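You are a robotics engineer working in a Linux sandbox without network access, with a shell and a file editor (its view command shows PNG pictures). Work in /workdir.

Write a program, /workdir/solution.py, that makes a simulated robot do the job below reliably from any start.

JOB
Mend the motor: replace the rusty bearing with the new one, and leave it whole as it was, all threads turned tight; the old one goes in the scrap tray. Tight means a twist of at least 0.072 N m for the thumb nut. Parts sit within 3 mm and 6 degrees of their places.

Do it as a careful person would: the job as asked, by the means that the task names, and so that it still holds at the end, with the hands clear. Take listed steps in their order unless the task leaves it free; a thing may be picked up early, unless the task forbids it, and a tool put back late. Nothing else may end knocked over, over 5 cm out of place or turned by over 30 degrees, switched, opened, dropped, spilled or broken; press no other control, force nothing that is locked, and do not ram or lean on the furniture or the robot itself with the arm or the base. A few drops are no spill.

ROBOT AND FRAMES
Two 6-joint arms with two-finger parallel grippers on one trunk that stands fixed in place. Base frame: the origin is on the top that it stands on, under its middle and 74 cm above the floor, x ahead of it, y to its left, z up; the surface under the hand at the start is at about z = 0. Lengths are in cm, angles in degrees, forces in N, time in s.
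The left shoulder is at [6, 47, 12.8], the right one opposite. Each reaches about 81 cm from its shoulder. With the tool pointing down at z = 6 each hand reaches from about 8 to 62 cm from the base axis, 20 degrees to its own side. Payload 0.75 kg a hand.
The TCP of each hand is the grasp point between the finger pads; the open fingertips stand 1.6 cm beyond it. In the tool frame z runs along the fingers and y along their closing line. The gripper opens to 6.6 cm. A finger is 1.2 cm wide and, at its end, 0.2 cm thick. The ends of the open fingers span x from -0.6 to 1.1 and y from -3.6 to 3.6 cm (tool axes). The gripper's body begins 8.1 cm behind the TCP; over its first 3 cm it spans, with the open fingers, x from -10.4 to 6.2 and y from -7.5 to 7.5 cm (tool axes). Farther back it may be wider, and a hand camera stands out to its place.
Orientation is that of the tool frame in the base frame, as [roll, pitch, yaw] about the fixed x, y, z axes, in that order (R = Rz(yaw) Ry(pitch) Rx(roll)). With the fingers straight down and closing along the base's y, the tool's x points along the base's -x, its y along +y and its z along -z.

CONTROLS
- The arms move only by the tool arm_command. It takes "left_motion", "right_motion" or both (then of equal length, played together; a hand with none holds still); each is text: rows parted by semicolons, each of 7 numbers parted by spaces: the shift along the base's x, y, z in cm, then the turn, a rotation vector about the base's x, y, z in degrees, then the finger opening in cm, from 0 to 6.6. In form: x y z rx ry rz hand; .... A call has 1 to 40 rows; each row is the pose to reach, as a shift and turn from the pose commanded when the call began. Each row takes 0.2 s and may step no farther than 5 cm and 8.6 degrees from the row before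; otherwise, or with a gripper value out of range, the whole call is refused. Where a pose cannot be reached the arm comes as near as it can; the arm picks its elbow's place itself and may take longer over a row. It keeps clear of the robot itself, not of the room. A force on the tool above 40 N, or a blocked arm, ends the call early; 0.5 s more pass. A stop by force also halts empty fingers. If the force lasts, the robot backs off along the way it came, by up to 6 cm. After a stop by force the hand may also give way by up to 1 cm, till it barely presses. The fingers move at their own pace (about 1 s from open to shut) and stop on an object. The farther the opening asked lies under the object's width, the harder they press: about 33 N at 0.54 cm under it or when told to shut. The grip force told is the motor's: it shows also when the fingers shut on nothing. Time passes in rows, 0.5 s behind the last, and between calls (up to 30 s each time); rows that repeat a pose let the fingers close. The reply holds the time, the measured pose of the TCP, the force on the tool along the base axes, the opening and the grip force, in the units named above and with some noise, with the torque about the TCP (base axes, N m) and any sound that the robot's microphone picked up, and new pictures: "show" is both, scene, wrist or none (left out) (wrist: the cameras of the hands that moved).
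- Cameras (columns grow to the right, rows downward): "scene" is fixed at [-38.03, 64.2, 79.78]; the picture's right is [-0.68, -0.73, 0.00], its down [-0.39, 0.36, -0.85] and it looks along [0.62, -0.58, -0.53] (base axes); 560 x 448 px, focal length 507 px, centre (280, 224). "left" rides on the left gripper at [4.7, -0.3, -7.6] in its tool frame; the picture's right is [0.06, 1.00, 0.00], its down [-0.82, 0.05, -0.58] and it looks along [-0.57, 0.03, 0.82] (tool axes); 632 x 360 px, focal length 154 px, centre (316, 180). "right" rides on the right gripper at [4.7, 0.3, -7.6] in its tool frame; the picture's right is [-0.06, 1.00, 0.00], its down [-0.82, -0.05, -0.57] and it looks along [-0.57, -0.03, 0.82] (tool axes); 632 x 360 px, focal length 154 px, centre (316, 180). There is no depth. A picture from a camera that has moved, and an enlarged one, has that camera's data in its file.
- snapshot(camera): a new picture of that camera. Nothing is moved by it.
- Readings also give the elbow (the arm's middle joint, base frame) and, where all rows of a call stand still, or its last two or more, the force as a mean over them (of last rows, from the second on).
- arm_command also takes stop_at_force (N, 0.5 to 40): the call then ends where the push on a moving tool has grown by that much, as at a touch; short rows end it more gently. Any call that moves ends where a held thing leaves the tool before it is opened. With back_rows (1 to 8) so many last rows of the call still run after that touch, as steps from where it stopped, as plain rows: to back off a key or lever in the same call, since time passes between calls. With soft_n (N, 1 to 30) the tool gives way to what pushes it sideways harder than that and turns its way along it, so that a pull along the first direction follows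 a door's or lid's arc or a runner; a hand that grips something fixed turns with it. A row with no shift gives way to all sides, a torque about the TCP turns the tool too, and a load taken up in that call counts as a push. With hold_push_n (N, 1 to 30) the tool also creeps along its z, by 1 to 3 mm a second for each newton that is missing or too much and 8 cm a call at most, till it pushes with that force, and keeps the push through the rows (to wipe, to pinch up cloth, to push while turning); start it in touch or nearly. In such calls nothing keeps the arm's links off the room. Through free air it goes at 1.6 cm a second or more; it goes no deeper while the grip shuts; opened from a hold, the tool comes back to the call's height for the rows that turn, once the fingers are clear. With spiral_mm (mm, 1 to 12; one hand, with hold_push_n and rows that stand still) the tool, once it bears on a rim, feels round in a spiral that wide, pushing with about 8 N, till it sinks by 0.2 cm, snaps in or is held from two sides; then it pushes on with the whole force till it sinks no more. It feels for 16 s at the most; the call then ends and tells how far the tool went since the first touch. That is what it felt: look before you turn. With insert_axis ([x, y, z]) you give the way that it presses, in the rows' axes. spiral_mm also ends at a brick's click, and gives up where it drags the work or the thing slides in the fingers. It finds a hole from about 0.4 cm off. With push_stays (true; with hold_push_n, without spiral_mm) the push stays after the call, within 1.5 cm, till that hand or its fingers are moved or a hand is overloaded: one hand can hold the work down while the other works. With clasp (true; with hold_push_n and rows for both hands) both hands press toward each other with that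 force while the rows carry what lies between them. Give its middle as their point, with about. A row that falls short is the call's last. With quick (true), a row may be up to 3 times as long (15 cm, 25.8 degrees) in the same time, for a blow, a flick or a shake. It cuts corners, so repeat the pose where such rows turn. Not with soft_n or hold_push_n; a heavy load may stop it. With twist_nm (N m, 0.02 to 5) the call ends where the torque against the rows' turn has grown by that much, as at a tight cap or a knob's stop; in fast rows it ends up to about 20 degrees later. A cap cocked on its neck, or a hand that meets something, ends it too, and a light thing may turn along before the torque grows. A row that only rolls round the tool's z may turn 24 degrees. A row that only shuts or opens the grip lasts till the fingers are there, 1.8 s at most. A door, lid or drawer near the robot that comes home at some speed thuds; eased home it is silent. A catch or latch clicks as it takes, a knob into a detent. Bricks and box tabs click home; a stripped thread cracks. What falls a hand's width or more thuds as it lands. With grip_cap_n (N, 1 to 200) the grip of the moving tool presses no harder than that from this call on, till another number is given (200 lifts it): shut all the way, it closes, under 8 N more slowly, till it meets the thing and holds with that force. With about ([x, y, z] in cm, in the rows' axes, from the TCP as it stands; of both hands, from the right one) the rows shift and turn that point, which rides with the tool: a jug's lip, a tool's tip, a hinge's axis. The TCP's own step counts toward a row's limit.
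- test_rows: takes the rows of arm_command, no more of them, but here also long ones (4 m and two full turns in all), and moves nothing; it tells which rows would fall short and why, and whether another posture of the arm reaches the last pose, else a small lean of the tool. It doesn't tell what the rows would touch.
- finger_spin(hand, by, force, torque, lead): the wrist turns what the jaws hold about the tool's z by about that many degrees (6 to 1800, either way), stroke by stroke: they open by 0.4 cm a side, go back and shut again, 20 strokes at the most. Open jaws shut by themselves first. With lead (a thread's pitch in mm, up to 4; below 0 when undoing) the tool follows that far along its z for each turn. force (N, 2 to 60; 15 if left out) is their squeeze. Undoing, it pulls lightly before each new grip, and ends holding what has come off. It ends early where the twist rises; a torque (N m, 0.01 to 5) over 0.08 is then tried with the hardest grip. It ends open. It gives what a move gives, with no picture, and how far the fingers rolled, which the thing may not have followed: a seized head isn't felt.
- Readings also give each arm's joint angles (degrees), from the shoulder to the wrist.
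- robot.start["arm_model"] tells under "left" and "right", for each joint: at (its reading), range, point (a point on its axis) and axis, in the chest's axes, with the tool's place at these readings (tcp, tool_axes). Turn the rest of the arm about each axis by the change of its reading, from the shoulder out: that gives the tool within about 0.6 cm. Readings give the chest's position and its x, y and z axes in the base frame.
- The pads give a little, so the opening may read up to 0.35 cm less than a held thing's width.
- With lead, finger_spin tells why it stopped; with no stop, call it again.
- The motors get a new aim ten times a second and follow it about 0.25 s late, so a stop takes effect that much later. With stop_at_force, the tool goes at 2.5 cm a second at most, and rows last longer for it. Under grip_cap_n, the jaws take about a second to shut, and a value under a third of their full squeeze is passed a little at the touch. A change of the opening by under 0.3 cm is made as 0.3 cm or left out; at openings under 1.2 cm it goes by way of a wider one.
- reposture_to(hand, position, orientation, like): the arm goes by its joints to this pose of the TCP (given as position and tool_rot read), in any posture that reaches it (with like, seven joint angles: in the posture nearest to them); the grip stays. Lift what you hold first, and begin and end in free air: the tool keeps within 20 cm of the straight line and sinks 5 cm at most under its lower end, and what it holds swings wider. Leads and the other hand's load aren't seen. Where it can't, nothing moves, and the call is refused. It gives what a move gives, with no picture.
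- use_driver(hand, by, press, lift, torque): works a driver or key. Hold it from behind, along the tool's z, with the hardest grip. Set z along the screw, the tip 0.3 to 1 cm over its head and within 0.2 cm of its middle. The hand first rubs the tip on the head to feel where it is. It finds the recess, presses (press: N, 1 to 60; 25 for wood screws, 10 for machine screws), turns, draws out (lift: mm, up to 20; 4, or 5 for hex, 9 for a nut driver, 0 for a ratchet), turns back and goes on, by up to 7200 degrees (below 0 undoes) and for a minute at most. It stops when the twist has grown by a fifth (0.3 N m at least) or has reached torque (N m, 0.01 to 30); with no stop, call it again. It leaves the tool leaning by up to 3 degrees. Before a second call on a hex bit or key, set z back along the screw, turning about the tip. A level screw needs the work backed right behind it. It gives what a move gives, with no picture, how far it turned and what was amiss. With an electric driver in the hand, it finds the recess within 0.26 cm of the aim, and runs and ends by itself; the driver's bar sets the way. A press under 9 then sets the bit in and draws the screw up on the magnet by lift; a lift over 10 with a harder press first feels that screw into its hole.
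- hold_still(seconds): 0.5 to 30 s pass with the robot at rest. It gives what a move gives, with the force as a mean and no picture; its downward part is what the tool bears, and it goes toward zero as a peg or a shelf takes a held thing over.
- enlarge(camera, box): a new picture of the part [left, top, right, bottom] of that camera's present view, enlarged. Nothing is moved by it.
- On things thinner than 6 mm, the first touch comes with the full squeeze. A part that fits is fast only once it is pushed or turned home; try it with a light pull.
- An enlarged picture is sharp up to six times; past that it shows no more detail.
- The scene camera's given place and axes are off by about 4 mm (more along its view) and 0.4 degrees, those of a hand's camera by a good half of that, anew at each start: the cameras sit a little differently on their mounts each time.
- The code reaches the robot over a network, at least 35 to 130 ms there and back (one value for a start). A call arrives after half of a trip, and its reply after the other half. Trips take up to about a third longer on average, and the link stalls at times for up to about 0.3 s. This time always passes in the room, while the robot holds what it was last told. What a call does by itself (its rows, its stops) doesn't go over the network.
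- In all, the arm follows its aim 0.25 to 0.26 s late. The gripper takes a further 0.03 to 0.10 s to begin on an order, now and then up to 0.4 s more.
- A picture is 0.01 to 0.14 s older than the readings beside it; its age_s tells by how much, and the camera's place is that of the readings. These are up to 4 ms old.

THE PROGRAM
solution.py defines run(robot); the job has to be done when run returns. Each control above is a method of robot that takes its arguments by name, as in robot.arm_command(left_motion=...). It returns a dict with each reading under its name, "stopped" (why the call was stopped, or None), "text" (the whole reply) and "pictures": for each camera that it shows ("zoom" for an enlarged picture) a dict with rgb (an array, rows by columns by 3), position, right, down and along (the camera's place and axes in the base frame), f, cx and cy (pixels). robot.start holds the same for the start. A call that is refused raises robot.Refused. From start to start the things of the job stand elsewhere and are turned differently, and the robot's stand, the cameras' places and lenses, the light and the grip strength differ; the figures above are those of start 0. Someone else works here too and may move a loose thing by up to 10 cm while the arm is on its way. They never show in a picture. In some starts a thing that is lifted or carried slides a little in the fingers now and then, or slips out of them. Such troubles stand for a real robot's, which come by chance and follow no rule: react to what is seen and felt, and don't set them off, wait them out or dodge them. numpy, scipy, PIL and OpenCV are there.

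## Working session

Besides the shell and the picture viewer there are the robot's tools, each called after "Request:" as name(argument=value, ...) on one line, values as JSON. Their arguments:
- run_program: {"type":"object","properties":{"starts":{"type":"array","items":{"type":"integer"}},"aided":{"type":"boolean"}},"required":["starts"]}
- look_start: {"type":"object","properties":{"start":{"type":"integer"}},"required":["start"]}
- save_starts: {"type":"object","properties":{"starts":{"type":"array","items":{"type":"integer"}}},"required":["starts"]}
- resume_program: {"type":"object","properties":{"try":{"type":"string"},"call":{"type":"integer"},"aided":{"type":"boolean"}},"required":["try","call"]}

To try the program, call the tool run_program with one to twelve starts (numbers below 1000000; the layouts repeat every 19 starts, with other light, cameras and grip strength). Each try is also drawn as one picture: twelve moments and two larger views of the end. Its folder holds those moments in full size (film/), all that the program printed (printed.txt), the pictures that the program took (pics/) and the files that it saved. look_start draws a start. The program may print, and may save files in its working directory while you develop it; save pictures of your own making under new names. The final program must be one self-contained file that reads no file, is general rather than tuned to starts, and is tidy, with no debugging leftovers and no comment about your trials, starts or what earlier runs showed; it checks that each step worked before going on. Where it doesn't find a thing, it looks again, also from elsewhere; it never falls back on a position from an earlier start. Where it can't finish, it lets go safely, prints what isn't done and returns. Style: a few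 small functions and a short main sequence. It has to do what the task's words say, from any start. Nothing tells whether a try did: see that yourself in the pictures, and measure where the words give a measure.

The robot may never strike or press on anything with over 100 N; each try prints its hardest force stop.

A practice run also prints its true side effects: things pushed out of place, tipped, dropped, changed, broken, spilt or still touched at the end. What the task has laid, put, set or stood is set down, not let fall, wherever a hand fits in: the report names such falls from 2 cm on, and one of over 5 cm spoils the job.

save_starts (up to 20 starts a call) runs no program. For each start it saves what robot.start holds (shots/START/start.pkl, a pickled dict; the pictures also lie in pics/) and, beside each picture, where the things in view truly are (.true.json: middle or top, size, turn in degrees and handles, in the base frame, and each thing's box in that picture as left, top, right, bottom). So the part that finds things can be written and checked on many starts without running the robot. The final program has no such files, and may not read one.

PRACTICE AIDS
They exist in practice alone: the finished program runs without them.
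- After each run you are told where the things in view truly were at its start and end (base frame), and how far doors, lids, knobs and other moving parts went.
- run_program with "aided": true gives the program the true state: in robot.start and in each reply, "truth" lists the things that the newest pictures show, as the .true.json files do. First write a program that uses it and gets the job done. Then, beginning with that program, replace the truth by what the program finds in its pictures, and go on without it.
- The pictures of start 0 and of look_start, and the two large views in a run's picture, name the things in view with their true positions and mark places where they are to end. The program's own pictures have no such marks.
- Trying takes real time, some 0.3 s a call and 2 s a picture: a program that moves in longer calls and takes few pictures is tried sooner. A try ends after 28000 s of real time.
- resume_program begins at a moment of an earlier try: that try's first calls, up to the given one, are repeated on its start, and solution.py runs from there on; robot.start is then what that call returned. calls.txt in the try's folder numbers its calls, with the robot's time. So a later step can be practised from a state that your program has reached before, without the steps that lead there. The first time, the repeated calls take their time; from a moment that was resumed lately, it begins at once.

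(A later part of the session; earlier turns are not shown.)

View /tmp/m.png

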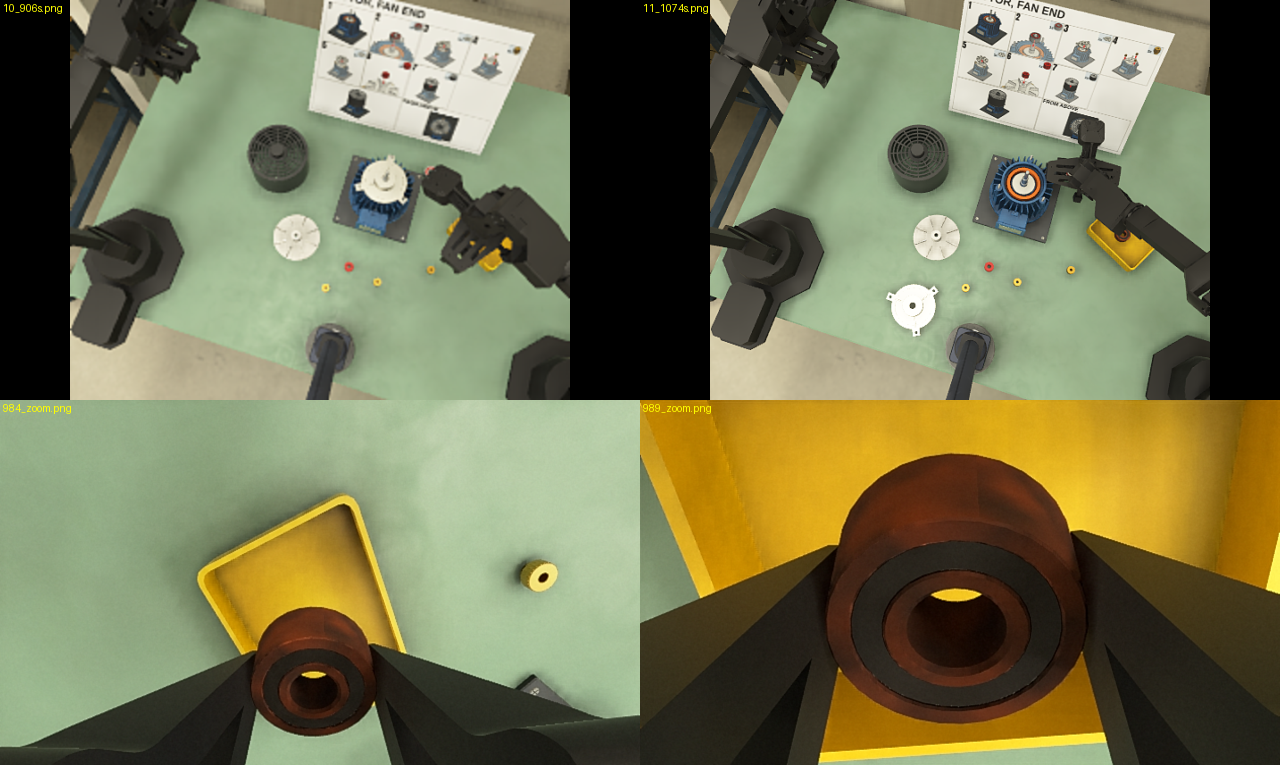

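```bash
cd /workdir && ls . src dev runs | head -120 && wc -l src/* && cat src/1_geometry.py src/2_vision.py src/3_shapes.py
```

```text
.:
dev
pics
runs
shots
solution.py
src
start0

dev:
__pycache__
arm1.py
arm2.py
b.sh
build.py
cal1.py
cal2.py
cal3.py
cal4.py
cal5.py
cam.py
ck.py
core.py
fit0.py
g1.py
g2.py
geo.py
hooks.py
kin.py
lib0.py
logs.py
m1.py
mont.py
old.py
opt.py
pl.py
s1.py
see.py
stiff.py
t1.py
tips.py
x.py

runs:
002_start0
003_start0
004_start0
005_start0
006_start0
007_start0
008_start12
008_start14
008_start16
008_start18
008_start2
008_start6
009_start0
010_start0
011_start0
012_start0
013_start0
014_start0
015_start0
016_start0
017_start0
018_start0
018_start1
019_start0
020_start0
021_start0
022_start0
023_start0
024_start0
025_start0
026_start0
026_start1
026_start13
026_start15
026_start6
026_start7
027_start0
027_start7
028_start1
028_start10
028_start11
028_start12
028_start13
028_start15
028_start18
028_start2
028_start4
028_start5
028_start6
028_start9
029_start0
029_start13
029_start4
030_start0
031_start0
032_start0
033_start0
033_start6
033_start7
034_start6
035_start6

src:
1_geometry.py
2_vision.py
3_shapes.py
4_arm.py
5_bench.py
6_parts.py
7_job.py
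8_main.py
   72 src/1_geometry.py
  180 src/2_vision.py
   44 src/3_shapes.py
  234 src/4_arm.py
  157 src/5_bench.py
  208 src/6_parts.py
  162 src/7_job.py
   51 src/8_main.py
 1108 total
"""Replaces the rusty bearing of the motor and puts the motor together again.

Lengths are in cm, angles in degrees, forces in N. The parts are found by fitting their outlines to the
pictures of the hand cameras; the same fit, on the whole motor, calibrates the arms.
"""
from itertools import product

import cv2
import numpy as np
from scipy.ndimage import distance_transform_edt, maximum_filter
from scipy.optimize import least_squares
from scipy.spatial.transform import Rotation

X, Y, Z = np.eye(3)
norm = np.linalg.norm


class Trouble(Exception):
    """A step did not work."""


# ---------------------------------------------------------------- geometry

def rotation(vector):
    return Rotation.from_rotvec(vector, degrees=True).as_matrix()


def rotvec(R):
    return Rotation.from_matrix(R).as_rotvec(degrees=True)


def unit(v):
    return v / norm(v, axis=-1, keepdims=True)


def heading(v):
    return np.degrees(np.arctan2(v[1], v[0]))


def circle(radius, z, count):
    a = np.linspace(0, 2 * np.pi, count, endpoint=False)
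    return np.c_[radius * np.cos(a), radius * np.sin(a), np.full(count, z)]


def pointing_down(yaw, lean=0):
    """The tool with its camera looking along yaw and its fingers leaning that way."""
    return rotation(yaw * Z) @ rotation((180 - lean) * Y)


class Pose:
    def __init__(self, p=(0, 0, 0), R=np.eye(3)):
        self.p, self.R = np.array(p, float), R

    def __call__(self, points):
        return np.asarray(points) @ self.R.T + self.p

    def __matmul__(self, other):
        return Pose(self(other.p), self.R @ other.R)

    def inverse(self):
        return Pose(-self.p @ self.R, self.R.T)

    def moved(self, shift=0, turn=(0, 0, 0)):
        return Pose(self.p + shift, rotation(turn) @ self.R)

    def tilt(self):
        return np.degrees(np.arccos(np.clip(self.R[2, 2], -1, 1)))

    def upright(self, z=None):
        return Pose([*self.p[:2], self.p[2] if z is None else z], rotation(heading(self.R[:, 0]) * Z))


# ---------------------------------------------------------------- vision

class Shape:
    """The look of a thing, with its origin at the middle of its foot.

    rounds: cylinders (radius, bottom, top); boxes: (x from, x to, half width, bottom, top, turn about z);
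    rings: further circles (x, y, radius, height); lines: further edges (from, to);
    bulk: cylinders (x, y, radius, bottom, top) that hide edges but show none;
    paint: circles (colour, radius, height) on which that colour shows; symmetry: its period about z, 0 if round.
    """

    def __init__(self, rounds=(), boxes=(), rings=(), lines=(), bulk=(), paint=(), symmetry=0):
        self.rounds, self.boxes, self.paint, self.symmetry = rounds, boxes, list(paint), symmetry
        self.rings = [*rings, *[(0, 0, r, z) for r, *ends in rounds for z in ends]]
        self.solids = [*bulk, *[(0, 0, *each) for each in rounds]]
        self.lines = [np.array(each, float) for each in lines]
        for x0, x1, y, *ends, turn in boxes:
            for z in ends:
                corners = np.array([(x0, -y, z), (x1, -y, z), (x1, y, z), (x0, y, z)]) @ rotation(turn * Z).T
                self.lines += [corners[[k - 1, k]] for k in range(4)]
        rims = np.vstack([*self.lines, *[circle(r, z, 8) + (x, y, 0) for x, y, r, z in self.rings]])
        self.radius, self.height = norm(rims[:, :2], axis=1).max(), rims[:, 2].max()

    def outline(self, eye, gap):
        """Points on the edges that show from the eye, and the edges' directions there."""
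        points, tangents, lines = [], [], list(self.lines)
        for x, y, r, z in self.rings:
            ring = circle(1, 0, max(12, int(2 * np.pi * r / gap)))
            points.append(r * ring + (x, y, z))
            tangents.append(np.cross(Z, ring))
        for r, bottom, top in self.rounds:
            if norm(eye[:2]) > 1.3 * r:
                for side in (-1, 1):
                    flank = r * rotation((heading(eye) + side * np.degrees(np.arccos(r / norm(eye[:2])))) * Z) @ X
                    lines.append([flank + bottom * Z, flank + top * Z])
        for a, b in lines:
            count = max(1, int(norm(b - a) / gap))
            points.append(a + (b - a) * (np.arange(count)[:, None] + .5) / count)
            tangents.append(np.tile(unit(b - a), (count, 1)))
        points, tangents = np.vstack(points), np.vstack(tangents)
        seen = ~self.hides(points, eye)
        return points[seen], tangents[seen]

    def hides(self, points, eye):
        ray, hidden, skin = eye - points + 1e-9, np.zeros(len(points), bool), .01
        for x, y, r, bottom, top in self.solids:
            span = np.sort(np.clip(([bottom + skin, top - skin] - points[:, 2:]) / ray[:, 2:], 0, 1))
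            flat = points[:, :2] - (x, y)
            nearest = np.clip(-(flat * ray[:, :2]).sum(1) / (ray[:, :2] ** 2).sum(1), *span.T)
            hidden |= (span[:, 0] < span[:, 1]) & (norm(flat + nearest[:, None] * ray[:, :2], axis=1) < r - skin)
        for x0, x1, y, bottom, top, turn in self.boxes:
            R = rotation(turn * Z)
            walls = np.array([[(x0 + skin, skin - y, bottom + skin)], [(x1 - skin, y - skin, top - skin)]])
            enter, leave = np.sort((walls - points @ R) / (ray @ R), axis=0)
            hidden |= np.maximum(enter.max(1), 0) < np.minimum(leave.min(1), 1)
        return hidden


def colour_masks(rgb):
    hue, sat, val = cv2.cvtColor(cv2.blur(rgb, (2, 2)).astype(np.float32) / 255, cv2.COLOR_RGB2HSV).transpose(2, 0, 1)
    table = (hue > 68) & (hue < 165) & (sat > .12) & (val > .2)
    if table.any():
        table &= (sat > .6 * np.median(sat[table])) & (val > .5 * np.median(val[table]))
    masks = dict(table=table, thing=~table, red=((hue > 335) | (hue < 22)) & (sat > .3),
                 gold=(hue > 26) & (hue < 60) & (sat > .55), pale=(sat < .42) & (val > .25) & ~table,
                 dark=(sat < .45) & (val < .55) & ~table)
    return {name: mask.astype(np.float32) for name, mask in masks.items()}


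def camera_pose(picture):
    return Pose(picture['position'], np.array([picture['right'], picture['down'], picture['along']]).T)


class View:
    """A picture taken from a known pose; hulls are point sets whose convex hulls block the sight."""

    def __init__(self, picture, camera, hulls=()):
        self.rgb, self.camera, self.f = picture['rgb'], camera, picture['f']
        self.centre = np.array([picture['cx'], picture['cy']]) - .5
        self.colours = colour_masks(self.rgb)
        self.image = cv2.GaussianBlur(16 * np.sqrt(self.rgb.astype(np.float32) + 6), (0, 0), .8)
        blocked = np.zeros(self.rgb.shape[:2], np.uint8)
        for hull in hulls:
            cv2.fillConvexPoly(blocked, cv2.convexHull(self.project(hull).astype(np.int32)), 1)
        self.free = 1 - cv2.dilate(blocked, np.ones((7, 7), np.uint8)).astype(np.float32)
        gx, gy = cv2.Sobel(self.image, -1, 1, 0) / 8, cv2.Sobel(self.image, -1, 0, 1) / 8
        directions = np.dstack([(gx * gx - gy * gy).sum(2), 2 * (gx * gy).sum(2)])
        self.grain = cv2.GaussianBlur(directions * (self.free / ((gx * gx + gy * gy).sum(2) + 12))[..., None], (0, 0), 2)

    def project(self, points):
        local = (points - self.camera.p) @ self.camera.R
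        return self.centre + self.f * local[..., :2] / np.maximum(local[..., 2:], .1)

    def pixel_size(self, point):
        return max((point - self.camera.p) @ self.camera.R[:, 2], 1) / self.f

    def edges(self, shape, pose, pixels_apart):
        """Outline points of the shape, their pixels and the outline's normals in the picture."""
        points, tangents = shape.outline(pose.inverse()(self.camera.p), pixels_apart * self.pixel_size(pose.p))
        pixels = self.project(pose(points))
        along = self.project(pose(points + 1e-3 * tangents)) - pixels
        keep = norm(along, axis=1) > .4 * np.median(norm(along, axis=1))
        return points[keep], pixels[keep], unit(along[keep])[:, ::-1] * (1, -1)

    def painted(self, paint, pose, shifts=np.zeros((1, 3))):
        """For each shift of the pose, how well the least fitting circle of paint shows its colour."""
        shares = [np.ones(len(shifts))]
        for colour, radius, z in paint:
            pixels = self.project(pose(circle(radius, z, 12)) + shifts[:, None])
            free = sample(self.free, pixels)
            shares.append((sample(self.colours[colour], pixels) * free).sum(1) / np.maximum(free.sum(1), 3))
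        return np.min(shares, axis=0)


def sample(image, pixels):
    rows = np.array_split(pixels.astype(np.float32), len(pixels) // 30000 + 1)
    return np.concatenate([cv2.remap(image, part[..., 0], part[..., 1], cv2.INTER_LINEAR) for part in rows])


def search(view, shape, pose, span, depths=(0,), turns=(0,), paint=(), avoid=()):
    """Slides the shape level by up to span; gives the pose that fits the picture best, and its score."""
    step = max(2.5 * view.pixel_size(pose.p), span / 150)
    ticks = np.arange(-(span // step), span // step + 1) * step
    grid = np.stack(np.meshgrid(ticks, ticks, [0]), -1).reshape(-1, 3)
    grid = grid[norm(grid, axis=1) <= span]
    for place in avoid:
        grid = grid[norm((pose.p + grid - place)[:, :2], axis=1) > shape.radius]
    best = pose, 0
    for depth in depths if len(grid) else ():
        start = pose.moved(depth * unit(pose.p - view.camera.p))
        colour = view.painted([*shape.paint, *paint], start, grid)
        likely = np.argsort(-colour, kind='stable')[:5000]
        for turn in turns:
            trial = start.moved(turn=turn * Z)
            points, _, n = view.edges(shape, trial.moved(grid[likely[0]] if span > 15 else 0), 8)
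            grain = sample(view.grain, view.project(trial(points) + grid[likely, None]))
            score = (grain * np.c_[n[:, 0] ** 2 - n[:, 1] ** 2, 2 * n[:, 0] * n[:, 1]]).sum(2).mean(1)
            score *= .2 + .8 * colour[likely]
            if score.max() > best[1]:
                best = trial.moved(grid[likely[score.argmax()]]), score.max()
    return best


def nearest_edges(view, pixels, normals, reach):
    """Along each normal: the distance to the likeliest edge, its weight, and whether the sight is free."""
    steps = np.arange(-reach - 1, reach + 1.1, .5)
    line = pixels[:, None] + normals[:, None] * steps[:, None]
    profile = sum(sample(view.image, line + k * normals[:, None, ::-1] * (1, -1)) for k in (-1.2, 0, 1.2)) / 3
    slope, steps = norm(profile[:, 2:] - profile[:, :-2], axis=2), steps[2:-2]
    a, b, c = slope[:, :-2], slope[:, 1:-1], slope[:, 2:]
    peak = (b >= a) & (b > c)
    pick = np.arange(len(pixels)), (np.sqrt(b) * peak * np.exp(-(steps / reach) ** 2)).argmax(1)
    distance = steps[pick[1]] + np.clip(.25 * (a - c)[pick] / np.minimum((a - 2 * b + c)[pick], -1e-6), -.5, .5)
    free = sample(view.free, line[:, [0, -1]]).min(1) > .99
    return distance, free * peak[pick] * np.clip(b[pick] / 8, 0, 1) ** 2, free


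def refine(view, shape, pose, slack, reaches=(8, 6, 4, 3, 2, 2)):
    """Pulls the outline onto the picture's edges; slack is how freely it shifts along and turns about each axis.

    Gives the pose and the share of the outline that lies on edges.
    """
    def posed(x):
        return pose.moved(x[:3], x[3:])

    x, prior = np.zeros(6), np.diag(1 / np.square(slack))
    for reach in reaches:
        points, pixels, normals = view.edges(shape, posed(x), 4)
        distance, weight, free = nearest_edges(view, pixels, normals, reach)
        J = np.stack([((view.project(posed(x + d)(points)) - pixels) * normals).sum(1) / 1e-3
                      for d in 1e-3 * np.eye(6)], 1)
        change = np.zeros(6)
        for _ in range(6):
            w = weight / (1 + (3 * (distance - J @ change) / reach) ** 2) ** 2 / 4
            change = np.linalg.solve(J.T @ (J * w[:, None]) + prior, J.T @ (w * distance) - prior @ x)
        x = x + change
    fitting = (abs(distance - J @ change) < 1) & (weight > .1)
    return posed(x), fitting.sum() / max(free.sum(), .4 * len(points))


# ---------------------------------------------------------------- what things look like

THIRDS = (0, 120, 240)
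STUD_CIRCLE = 5.4
SHAFT_TOP = 17.0
COWL_SEAT = 9.22
NUT_SEAT = 11.6
TRAY_FLOOR = .4
GRILLE = 8.58

COWL = Shape([(6.68, 0, GRILLE), (1.5, GRILLE, 10.08)], rings=[(0, 0, 5.94, GRILLE)],
             paint=[('dark', 6.3, GRILLE)])
PLATE = Shape(boxes=[(-8.57, 8.57, 8.57, 0, .76, 0)], bulk=[(0, 0, 6.68, .7, COWL_SEAT + GRILLE)])
MOTOR = Shape([(r, COWL_SEAT + bottom, COWL_SEAT + top) for r, bottom, top in COWL.rounds], PLATE.boxes,
              [(x, y, r, COWL_SEAT + z) for x, y, r, z in COWL.rings[:-4]], bulk=[(0, 0, 6.3, .7, COWL_SEAT)],
              paint=[('dark', 6.3, COWL_SEAT + GRILLE), ('thing', 7, .76)], symmetry=90)
COLLAR = Shape([(1.0, .05, 1.2)], rings=[(0, 0, .43, 1.2)], paint=[('red', .72, 1.2)])
FAN = Shape([(5.2, 0, .2), (1.094, .2, 2.19)], [(2.4, 5.1, .088, .2, 1.17, a) for a in range(0, 360, 45)],
            [(0, 0, .425, 2.19)], paint=[('pale', 4, .2)], symmetry=45)
NUT = Shape([(.825, .6, 1.8), (.62, 0, .6)], rings=[(0, 0, .277, 1.8)], paint=[('gold', .55, 1.8)])
SHIELD = Shape([(4.65, .45, 1), (2.12, 1, 2.89)],
               [(*box, a) for box in ((4.5, 6.11, .61, .45, 1), (2.1, 4.3, .1, 1, 1.15)) for a in THIRDS],
               [(0, 0, .68, 2.89), (0, 0, 3.825, 1), *[(x, y, .3, z) for x, y, z in circle(STUD_CIRCLE, 1, 3)]],
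               paint=[('pale', 3.4, 1)], symmetry=120)
RACES = dict(rounds=[(1.6, .06, 1.6)], rings=[(0, 0, r, 1.6) for r in (.615, .896, 1.305)])
NEW_BEARING = Shape(**RACES, paint=[('red', 1.1, 1.6)])
OLD_BEARING = Shape(**RACES, paint=[('thing', 1.1, 1.6)])
TRAY = Shape(boxes=[(-6.5, 6.5, 5, 0, 2.8, 0)], paint=[('gold', 3.5, 2.8)], symmetry=180)


def fingertips(width):
    lines = []
    for side in (-1, 1):
        near, far, outer, up_far, up_near = np.array([
            (.89, 0, 1.64), (-.115, 0, 1.64), (.89, .155, 1.64), (-.39, 0, 0), (1.11, .55, .6)]) + width / 2 * Y
        lines += [np.array(ends) * (1, side, 1) for ends in ((near, far), (far, up_far), (near, outer), (outer, up_near))]
    return Shape(lines=lines)


def finger_hull(width, side):
    sections = (1.7, (-.15, .92), .2), (-4, (-1.2, 2.3), 2.4), (-6.5, (-2, 2.5), 4)
    return np.array([(x, side * (width / 2 + y), z) for z, xs, thick in sections for x in xs for y in (0, thick)])
```

```bash
cd /workdir && cat src/4_arm.py src/5_bench.py
```

```text
# ---------------------------------------------------------------- the arms

UPPER_ARM, FOREARM, HAND = np.array([5.955, 0, 30]), 30, 19.97
STIFFNESS = np.array([43, 265, 227, 10.4, 37, 10.4])    # of the joints, in N m per radian
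REACH, UTMOST = 58.3, 59.9                              # how far the wrist goes from the shoulder: with ease, at most
WIDE = 6.6
PAD, TIP_CORNER = np.array([.33, 0, 1.05]), np.array([.89, 0, 1.64])
HAND_UNDERSIDE = np.array([*[(x, y, -8.1) for x in np.linspace(-10.4, 6.2, 5) for y in np.linspace(-7.5, 7.5, 5)],
                           *[(0, y, -4) for y in (-5.5, -2, 2, 5.5)], (6, 0, -6.5)])


class Arm:
    """One arm. Its joints are soft and have play, so it is commanded in joint steps that allow for both."""

    def __init__(self, robot, side):
        self.robot, self.side, start = robot, side, robot.start
        self.shoulder = np.round(np.add(start['chest position'], start['arm_model'][side]['point'][1]), 1)
        self.inward = -np.sign(self.shoulder[1])
        self.lens = start['pictures'][side]
        self.offsets = np.zeros(6)    # the true joint angles less their readings
        self.opening, self.load = WIDE, None
        self.read(start)
        self.given_mount = self.mount = self.forward(self.q).inverse() @ camera_pose(self.lens)
        self.resync()

    # ---- kinematics

    def forward(self, q):
        upper = rotation(q[0] * Z) @ rotation(q[1] * Y)
        fore = upper @ rotation((q[2] - 90) * Y)
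        hand = fore @ Rotation.from_euler('XYX', q[3:], degrees=True).as_matrix()
        return Pose(self.shoulder + upper @ UPPER_ARM + FOREARM * fore[:, 0] + HAND * hand[:, 0], hand @ rotation(90 * Y))

    def inverse(self, pose):
        wrist, upper = pose(-HAND * Z) - self.shoulder, norm(UPPER_ARM)
        bend = np.arccos(np.clip((wrist @ wrist - upper ** 2 - FOREARM ** 2) / (2 * upper * FOREARM), -1, 1))
        rise = np.arctan2(norm(wrist[:2]), wrist[2]) - np.arctan2(FOREARM * np.sin(bend), upper + FOREARM * np.cos(bend))
        crook = np.arctan2(UPPER_ARM[0], UPPER_ARM[2])
        q = heading(wrist), np.degrees(rise - crook), np.degrees(bend + crook)
        hand = (rotation(q[0] * Z) @ rotation((q[1] + q[2] - 90) * Y)).T @ pose.R @ rotation(-90 * Y)
        return np.r_[q, Rotation.from_matrix(hand).as_euler('XYX', degrees=True)]

    def jacobian(self):
        """How the TCP shifts, in cm, for a degree of each joint."""
        return np.array([self.forward(self.q + d).p - self.forward(self.q).p for d in 1e-3 * np.eye(6)]).T / 1e-3

    @property
    def pose(self):
        return self.forward(self.q + self.offsets)

    def radius(self, point):
        return norm((point - self.shoulder)[:2])

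    def bearing(self, point):
        return heading(point - self.shoulder)

    def polar(self, radius, bearing, z):
        return self.shoulder * (1, 1, 0) + rotation(bearing * Z) @ (radius, 0, z)

    def comfortable(self, pose, reach=REACH):
        """Whether the pose is in reach with the elbow not sticking out backwards, where the wall is."""
        q = self.inverse(pose)
        elbow = rotation(q[0] * Z) @ rotation(q[1] * Y) @ UPPER_ARM
        return norm(pose(-HAND * Z) - self.shoulder) <= reach and self.inward * elbow[1] > -3 - max(elbow[0], 0)

    def eased(self, pose, reach):
        """The pose, leaned by as little as makes it comfortable."""
        across = unit(np.cross(Z, pose.p - self.shoulder))
        for lean in sorted(range(-50, 51), key=abs):
            if self.comfortable(pose.moved(turn=lean * across), reach):
                return pose.moved(turn=lean * across)
        raise Trouble('a place is out of reach')

    # ---- commands

    def read(self, reply):
        self.reply, self.width = reply, reply[self.side + '_width']
        self.q = np.delete(reply[self.side + '_joint angles'], 2) * (self.inward, 1, 1, self.inward, 1, self.inward)
        self.q += np.linalg.pinv(self.jacobian()) @ (reply[self.side + '_position'] - self.forward(self.q).p)

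    def resync(self):
        """Makes the commanded pose a known one: the present reading."""
        self.read(self.robot.hold_still(seconds=.5))
        self.command, self.slack = self.q, np.array([0, 1, 1, 0, 0, 0])
        position, orientation, like = (list(self.reply[self.side + key]) for key in ('_position', '_tool_rot', '_joint angles'))
        try:
            self.read(self.robot.reposture_to(hand=self.side, position=position, orientation=orientation, like=like))
        except self.robot.Refused:
            pass

    def lead(self, q, slack):
        """How far the command stands from joints at q that have taken up their play (slack: -1 to 1 for each)."""
        radius = self.radius(self.forward(q).p)
        sag = np.array([0, .35 + .014 * radius, .35, 0, 0, 0])
        return slack * np.array([.1, .13 + .014 * radius, .17, .08, .1, .15]) - sag

    def send(self, commands, may_stop=False, **options):
        """Plays joint commands as rows; gives the reply."""
        for first in range(0, len(commands), 40):
            chunk, origin = commands[first:first + 40], self.forward(self.command)
            rows = [(*(pose.p - origin.p), *rotvec(pose.R @ origin.R.T), self.opening) for pose in map(self.forward, chunk)]
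            motion = ';'.join(' '.join(f'{value:.3f}' for value in row) for row in rows)
            reply = self.robot.arm_command(**{self.side + '_motion': motion}, **options)
            self.command = chunk[-1]
            self.read(reply)
            if reply['stopped'] or 'hold_push_n' in options:
                self.resync()
            if reply['stopped']:
                if may_stop:
                    break
                raise Trouble(reply['stopped'])
        return reply

    def steps(self, a, b, shift=3, turn=5):
        """Joint angles from a (left out) to b, no more than shift and turn apart at the tool."""
        start, end = self.forward(a), self.forward(b)
        count = int(max(norm(end.p - start.p) / shift, norm(rotvec(end.R @ start.R.T)) / turn, abs(b[5] - a[5]) / 24) + .999)
        return list(np.linspace(a, b, max(count, 1) + 1)[1:])

    def follow(self, path):
        """Takes the joints along a path of readings."""
        q, commands = self.q, [self.command]
        for target in path:
            slack = np.clip(self.slack + (target - q) / .03, -1, 1)
            command = commands[-1] + target - q + self.lead(target, slack) - self.lead(q, self.slack)
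            commands += self.steps(commands[-1], command, 4.5, 8)
            q, self.slack = target, slack
        self.send(commands[1:])

    def line(self, target, step=3, reach=UTMOST):
        """Moves the tool to the target: straight on short ways, round the shoulder on long ones."""
        start = self.pose
        ends = np.array([(self.radius(pose.p), self.bearing(pose.p), pose.p[2]) for pose in (start, target)])
        attitudes = [rotation(-bearing * Z) @ pose.R for pose, (_, bearing, _) in zip((start, target), ends)]
        turn, path = rotvec(attitudes[1] @ attitudes[0].T), []
        count = int(max(norm(target.p - start.p) / step, norm(rotvec(target.R @ start.R.T)) / 5)) + 1
        for share in np.linspace(0, 1, count + 1)[1:]:
            place = ends[0] + share * (ends[1] - ends[0])
            pose = Pose(self.polar(*place), rotation(place[1] * Z) @ rotation(share * turn) @ attitudes[0])
            path.append(self.inverse(self.eased(pose, reach)) - self.offsets)
        self.follow(path)

    def centre(self, point):
        """Brings the TCP over the point to a fraction of a millimetre, by the two joints that have least friction."""
        for _ in range(8):
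            error, J = (point - self.pose.p)[:2], self.jacobian()[:2, [0, 4]]
            if norm(error) < .04:
                return
            turns = np.linalg.solve(J, error)
            turns[norm(J, axis=0) * abs(turns) < .02] = 0
            self.follow([self.q + .8 * turns @ np.eye(6)[[0, 4]]])

    def go(self, target):
        """Moves to a near pose and makes sure of getting there."""
        self.line(target, step=1.5)
        for _ in range(3):
            error = target.p - self.pose.p
            if error[2] < -.8 or norm(error) > 2:
                raise Trouble('the hand met something')
            if abs(error[2]) < .1 and norm(error) < .3 and norm(rotvec(target.R @ self.pose.R.T)) < .7:
                break
            self.line(target)
        self.centre(target.p)

    def travel(self, target, level):
        """Goes up until the TCP is at level, across, and down to the target."""
        start = self.pose
        if norm((target.p - start.p)[:2]) > 3:
            ends = [Pose([*pose.p[:2], max(level, pose.p[2])], pose.R) for pose in (start, target)]
            way = [ends[0]]
            if abs(self.bearing(start.p) - self.bearing(target.p)) > 15:
                radius = min(self.radius(start.p), self.radius(target.p), 33 + HAND * norm(target.R[:2, 2]))
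                way += [Pose(self.polar(radius, self.bearing(end.p), end.p[2]), end.R) for end in ends]
            for pose in [*way, ends[1]]:
                if norm(pose.p - self.pose.p) > 1.5:
                    self.line(pose, reach=REACH)
        self.line(target, reach=REACH)

    def strain(self, target, force):
        """Commands the target and, on top, what bends the joints' springs by that upward force."""
        q, bend = self.inverse(target) - self.offsets, np.degrees(np.degrees(self.jacobian()[2]) / 100 * force / STIFFNESS)
        self.slack = np.sign(bend) * (0, 1, 1, 0, 1, 0)
        return self.send(self.steps(self.command, q + bend + self.lead(q, self.slack), .5, 1.5), may_stop=force < 0)

    def relax(self):
        """Takes all strain off the joints, where they stand."""
        self.slack = np.zeros(6)
        self.send(self.steps(self.command, self.q + self.lead(self.q, self.slack), 1, 2))

    def roll(self, angle, **options):
        """Turns the last joint alone to that reading; gives the reply."""
        return self.send(self.steps(self.command, np.r_[self.command[:5], angle], turn=24), **options)

    def fingers(self, opening):
        self.opening = opening
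        self.send([self.command])

    def push_down(self, force, seek=False):
        """Lowers the tool until it pushes with the force; with seek it feels for a hole on the way."""
        options = dict(spiral_mm=4) if seek else {}
        self.send([self.command] * (3 if seek else 8), may_stop=True, hold_push_n=force, insert_axis=[0, 0, -1], **options)

    # ---- the hand's camera

    def view(self, points=None):
        """A new picture, enlarged about the points if any are given."""
        if points is None:
            picture = self.robot.snapshot(camera=self.side)['pictures'][self.side]
        else:
            local, size = (self.pose @ self.mount).inverse()(points), np.array(self.lens['rgb'].shape[1::-1])
            pixels = (self.lens['cx'], self.lens['cy']) + self.lens['f'] * local[:, :2] / np.maximum(local[:, 2:], 1)
            low, high = np.clip(pixels.min(0), 0, size), np.clip(pixels.max(0), 0, size)
            half = size * max(1 / 6, *((high - low) / size)) / 2
            middle = np.clip((low + high) / 2, half, size - half)
            box = [int(round(value)) for value in (*(middle - half), *(middle + half))]
            picture = self.robot.enlarge(camera=self.side, box=box)['pictures']['zoom']
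        self.q = self.inverse(camera_pose(picture) @ self.given_mount.inverse())
        return View(picture, self.pose @ self.mount, [self.pose(finger_hull(self.width, side)) for side in (-1, 1)])

    def view_of(self, shape, pose, margin):
        return self.view(pose(np.vstack([circle(shape.radius + margin, z, 12) for z in (0, shape.height)])))

    def calibrate_mount(self):
        """Finds where the camera sits on the hand from the look of the fingertips; tells whether it did."""
        tips = fingertips(self.width)
        view = self.view(self.pose(np.vstack(tips.lines) * (1, 1.25, 1)))
        view = View(dict(rgb=view.rgb, f=view.f, cx=view.centre[0] + .5, cy=view.centre[1] + .5), self.given_mount)
        pose, _ = search(view, tips, Pose(), .9, depths=np.arange(-.8, .81, .1))
        pose, share = refine(view, tips, pose, (.3, .3, .3, .2, .2, .2))
        if share > .7:
            self.mount = pose.inverse() @ self.given_mount
        return share > .7


# ---------------------------------------------------------------- the bench

LEVEL = 22.5    # the height of the TCP at which empty fingers pass over the whole motor
MOTOR_KEYS = np.vstack([circle(10, 0, 4), circle(6.7, COWL_SEAT + GRILLE, 4)])


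def fit_motor(view, guess):
    """The pose of the closed motor in a picture whose camera may be some degrees off, and how well it fits."""
    height, best = COWL_SEAT + GRILLE, (guess, 0)
    for tilt, depth in product([np.zeros(3), *circle(6, 0, 6)], (0, -1, 1, -2, 2, -3, 3)):
        tilted = Pose(guess(height * Z), guess.R).moved(turn=tilt) @ Pose(-GRILLE * Z)
        top = search(view, COWL, tilted, 6.5, depths=[depth])[0](GRILLE * Z)
        plate, _ = search(view, PLATE, Pose(top - height * Z, guess.R), 3, turns=range(-12, 13, 3))
        up = unit(top - plate.p)
        rough = Pose(top - height * up, plate.R).moved(turn=np.degrees(np.cross(Z, up)))
        best = max(best, refine(view, MOTOR, rough, (2, 2, 2, 5, 5, 5)), key=lambda fit: fit[1])
        if best[1] > .8:
            break
    return best


def solve_calibration(arms, sights, guess):
    """Sets the arms' joint offsets to agree with the sights (arm, readings, motor in the camera's frame).

    Gives the motor's pose and each sight's remaining error.
    """
    def motor(x):
        return guess.moved((*x[:2], 0), x[2] * Z)

    def errors(x):
        offsets = dict(zip(arms, x[3:].reshape(-1, 6)))
        return np.array([unit((arm.forward(q + offsets[arm]) @ arm.mount).inverse()(motor(x)(MOTOR_KEYS))) - unit(seen(MOTOR_KEYS))
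                         for arm, q, seen in sights]).reshape(len(sights), -1) / .002

    spread = np.r_[3, 3, 6, np.tile([1, 1, 1.5, 2.5, 2.5, 2.5], len(arms))]
    x = least_squares(lambda x: np.r_[x / spread, errors(x).ravel()], np.zeros(len(spread)), loss='soft_l1').x
    for arm, offsets in zip(arms, x[3:].reshape(-1, 6)):
        arm.offsets = offsets
    return motor(x), np.sqrt(np.mean(errors(x) ** 2, axis=1))


class Bench:
    """The two arms, the motor's place, and a map of how high things may stand on the table."""

    CELLS = np.stack(np.meshgrid(np.arange(-40., 80), np.arange(-70., 71), [0], indexing='ij'), -1)[:, :, 0]

    def __init__(self, robot):
        self.robot, self.arms = robot, [Arm(robot, side) for side in ('left', 'right')]
        self.motor, self.views, self.heights, self.things = None, [], None, []

    def rest(self, arm):
        home = Pose(arm.polar(30, 10 * arm.inward, 31), pointing_down(10 * arm.inward))
        if norm(home.p - arm.pose.p) > 5:
            arm.travel(home, LEVEL + 6)

    def use(self, arm):
        for other in self.arms:
            if other is not arm:
                self.rest(other)
        return arm

    def scene_view(self):
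        picture = self.robot.snapshot(camera='scene')['pictures']['scene']
        return View(picture, camera_pose(picture))

    def overview(self, arm, bearing, radius=33):
        """Looks down from high up, in a direction from the shoulder that counts towards the middle of the table."""
        bearing *= arm.inward
        self.use(arm).travel(Pose(arm.polar(radius, bearing, 31), pointing_down(bearing)), 31)
        return arm.view()

    def survey(self):
        """Looks over the whole table and maps where it is bare."""
        self.views = [self.overview(arm, bearing) for arm in self.arms for bearing in (100, 55, 10)] + [self.scene_view()]
        self.heights = np.full(self.CELLS.shape[:2], 30.)
        for view in self.views:
            bare = cv2.erode(view.colours['table'] * view.free, np.ones((3, 3)))
            for z in range(0, 30, 2):
                seen = sample(bare, view.project(self.CELLS + z * Z)) > .99
                self.heights[seen] = np.minimum(self.heights[seen], z)

    def relief(self, without):
        """The map with the motor opened and with the known things at their last places, but for one."""
        def within(radius, point):
            return norm((self.CELLS - point)[..., :2], axis=2) < radius

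        heights = np.where(within(12.5, self.motor.p), np.minimum(self.heights, COWL_SEAT), self.heights)
        for thing in self.things:
            if thing is not without and not thing.on_motor():
                heights[within(thing.shape.radius + .5, thing.pose.p)] = thing.shape.height
        heights[within(7, self.motor.p)] = 13.5
        heights[within(1.5, self.motor.p)] = SHAFT_TOP
        return heights

    def headroom(self, heights, tool):
        """How far the body of the hand stays above the map."""
        points = tool(HAND_UNDERSIDE)
        cells = np.clip(np.round(points - self.CELLS[0, 0]).astype(int)[:, :2], 0, np.array(heights.shape) - 1)
        return (points[:, 2] - heights[tuple(cells.T)]).min()

    def nearest(self, point):
        return min(self.arms, key=lambda arm: arm.radius(point))

    def parking_cells(self, arm):
        radii = norm((self.CELLS - arm.shoulder)[..., :2], axis=2)
        return (radii > 25) & (radii < 48) & (abs(self.CELLS[..., 1]) < 45)

    def roomiest(self):
        """Of the arms that reach the motor about equally well, the one with more room to park its parts."""
        least = min(arm.radius(self.motor.p) for arm in self.arms)
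        room = distance_transform_edt(self.heights == 0) > 8
        return max((arm for arm in self.arms if arm.radius(self.motor.p) < least + 4),
                   key=lambda arm: (room & self.parking_cells(arm)).sum())

    def candidates(self, shape, turns=(0,), paint=(), avoid=()):
        """Poses on the table that look like the shape in the overviews, the likeliest first."""
        found = [search(view, shape, Pose((20, 0, 0)), 55, turns=turns, paint=paint, avoid=avoid) for view in self.views]
        poses = []
        for pose, _ in sorted(found, key=lambda one: -sum(s for other, s in found if norm(other.p - one[0].p) < 4) - one[1]):
            if all(norm(pose.p - other.p) > 4 for other in poses):
                poses.append(pose)
        return poses

    def calibrate(self):
        """Finds the motor and, from how it looks to the hands, the errors of their cameras and joints."""
        for arm in self.arms:
            self.rest(arm)
        for arm in self.arms:
            if not any(self.overview(arm, bearing) and arm.calibrate_mount() for bearing in (25, 50, 75)):
                raise Trouble('the fingertips were not seen')
        self.views = [self.overview(arm, bearing) for arm in self.arms for bearing in (55, 10)] + [self.scene_view()]
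        for guess in self.candidates(MOTOR, turns=range(-45, 45, 10)):
            self.motor, sights = guess, []
            if all(self.sight_motor(arm, sights) for arm in self.arms):
                return
        raise Trouble('the motor was not found')

    def sight_motor(self, arm, sights):
        """Adds sights of the motor from several postures; tells whether enough of them fit together."""
        radius, bearing, wanted = arm.radius(self.motor.p), arm.bearing(self.motor.p), len(sights) + 4
        for back, swing, z, yaw, lean in ((12, 0, 32, 0, 0), (9, -12, 31, 45, 0), (9, 12, 31, -45, 0), (4, 0, 25, 0, 15),
                                          (14, -8, 30, 20, 0), (14, 8, 30, -20, 0), (7, 0, 29, 0, 10)):
            place = arm.polar(min(radius - back, 52 - back + lean / 3), bearing + swing, z)
            self.use(arm).line(Pose(place, pointing_down(bearing + swing + yaw, lean)), reach=REACH)
            view = arm.view(self.motor(np.vstack([circle(15, 0, 12), circle(9.5, 19, 12)])))
            seen, share = fit_motor(view, self.motor)
            if share > .72:
                sights.append((arm, arm.q, view.camera.inverse() @ seen))
                self.motor, errors = solve_calibration(self.arms, sights, self.motor)
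                if len(sights) > 2 and errors.max() > 3:
                    del sights[errors.argmax()]
                    self.motor, _ = solve_calibration(self.arms, sights, self.motor)
            if len(sights) == wanted:
                break
        return len(sights) >= wanted - 1
```

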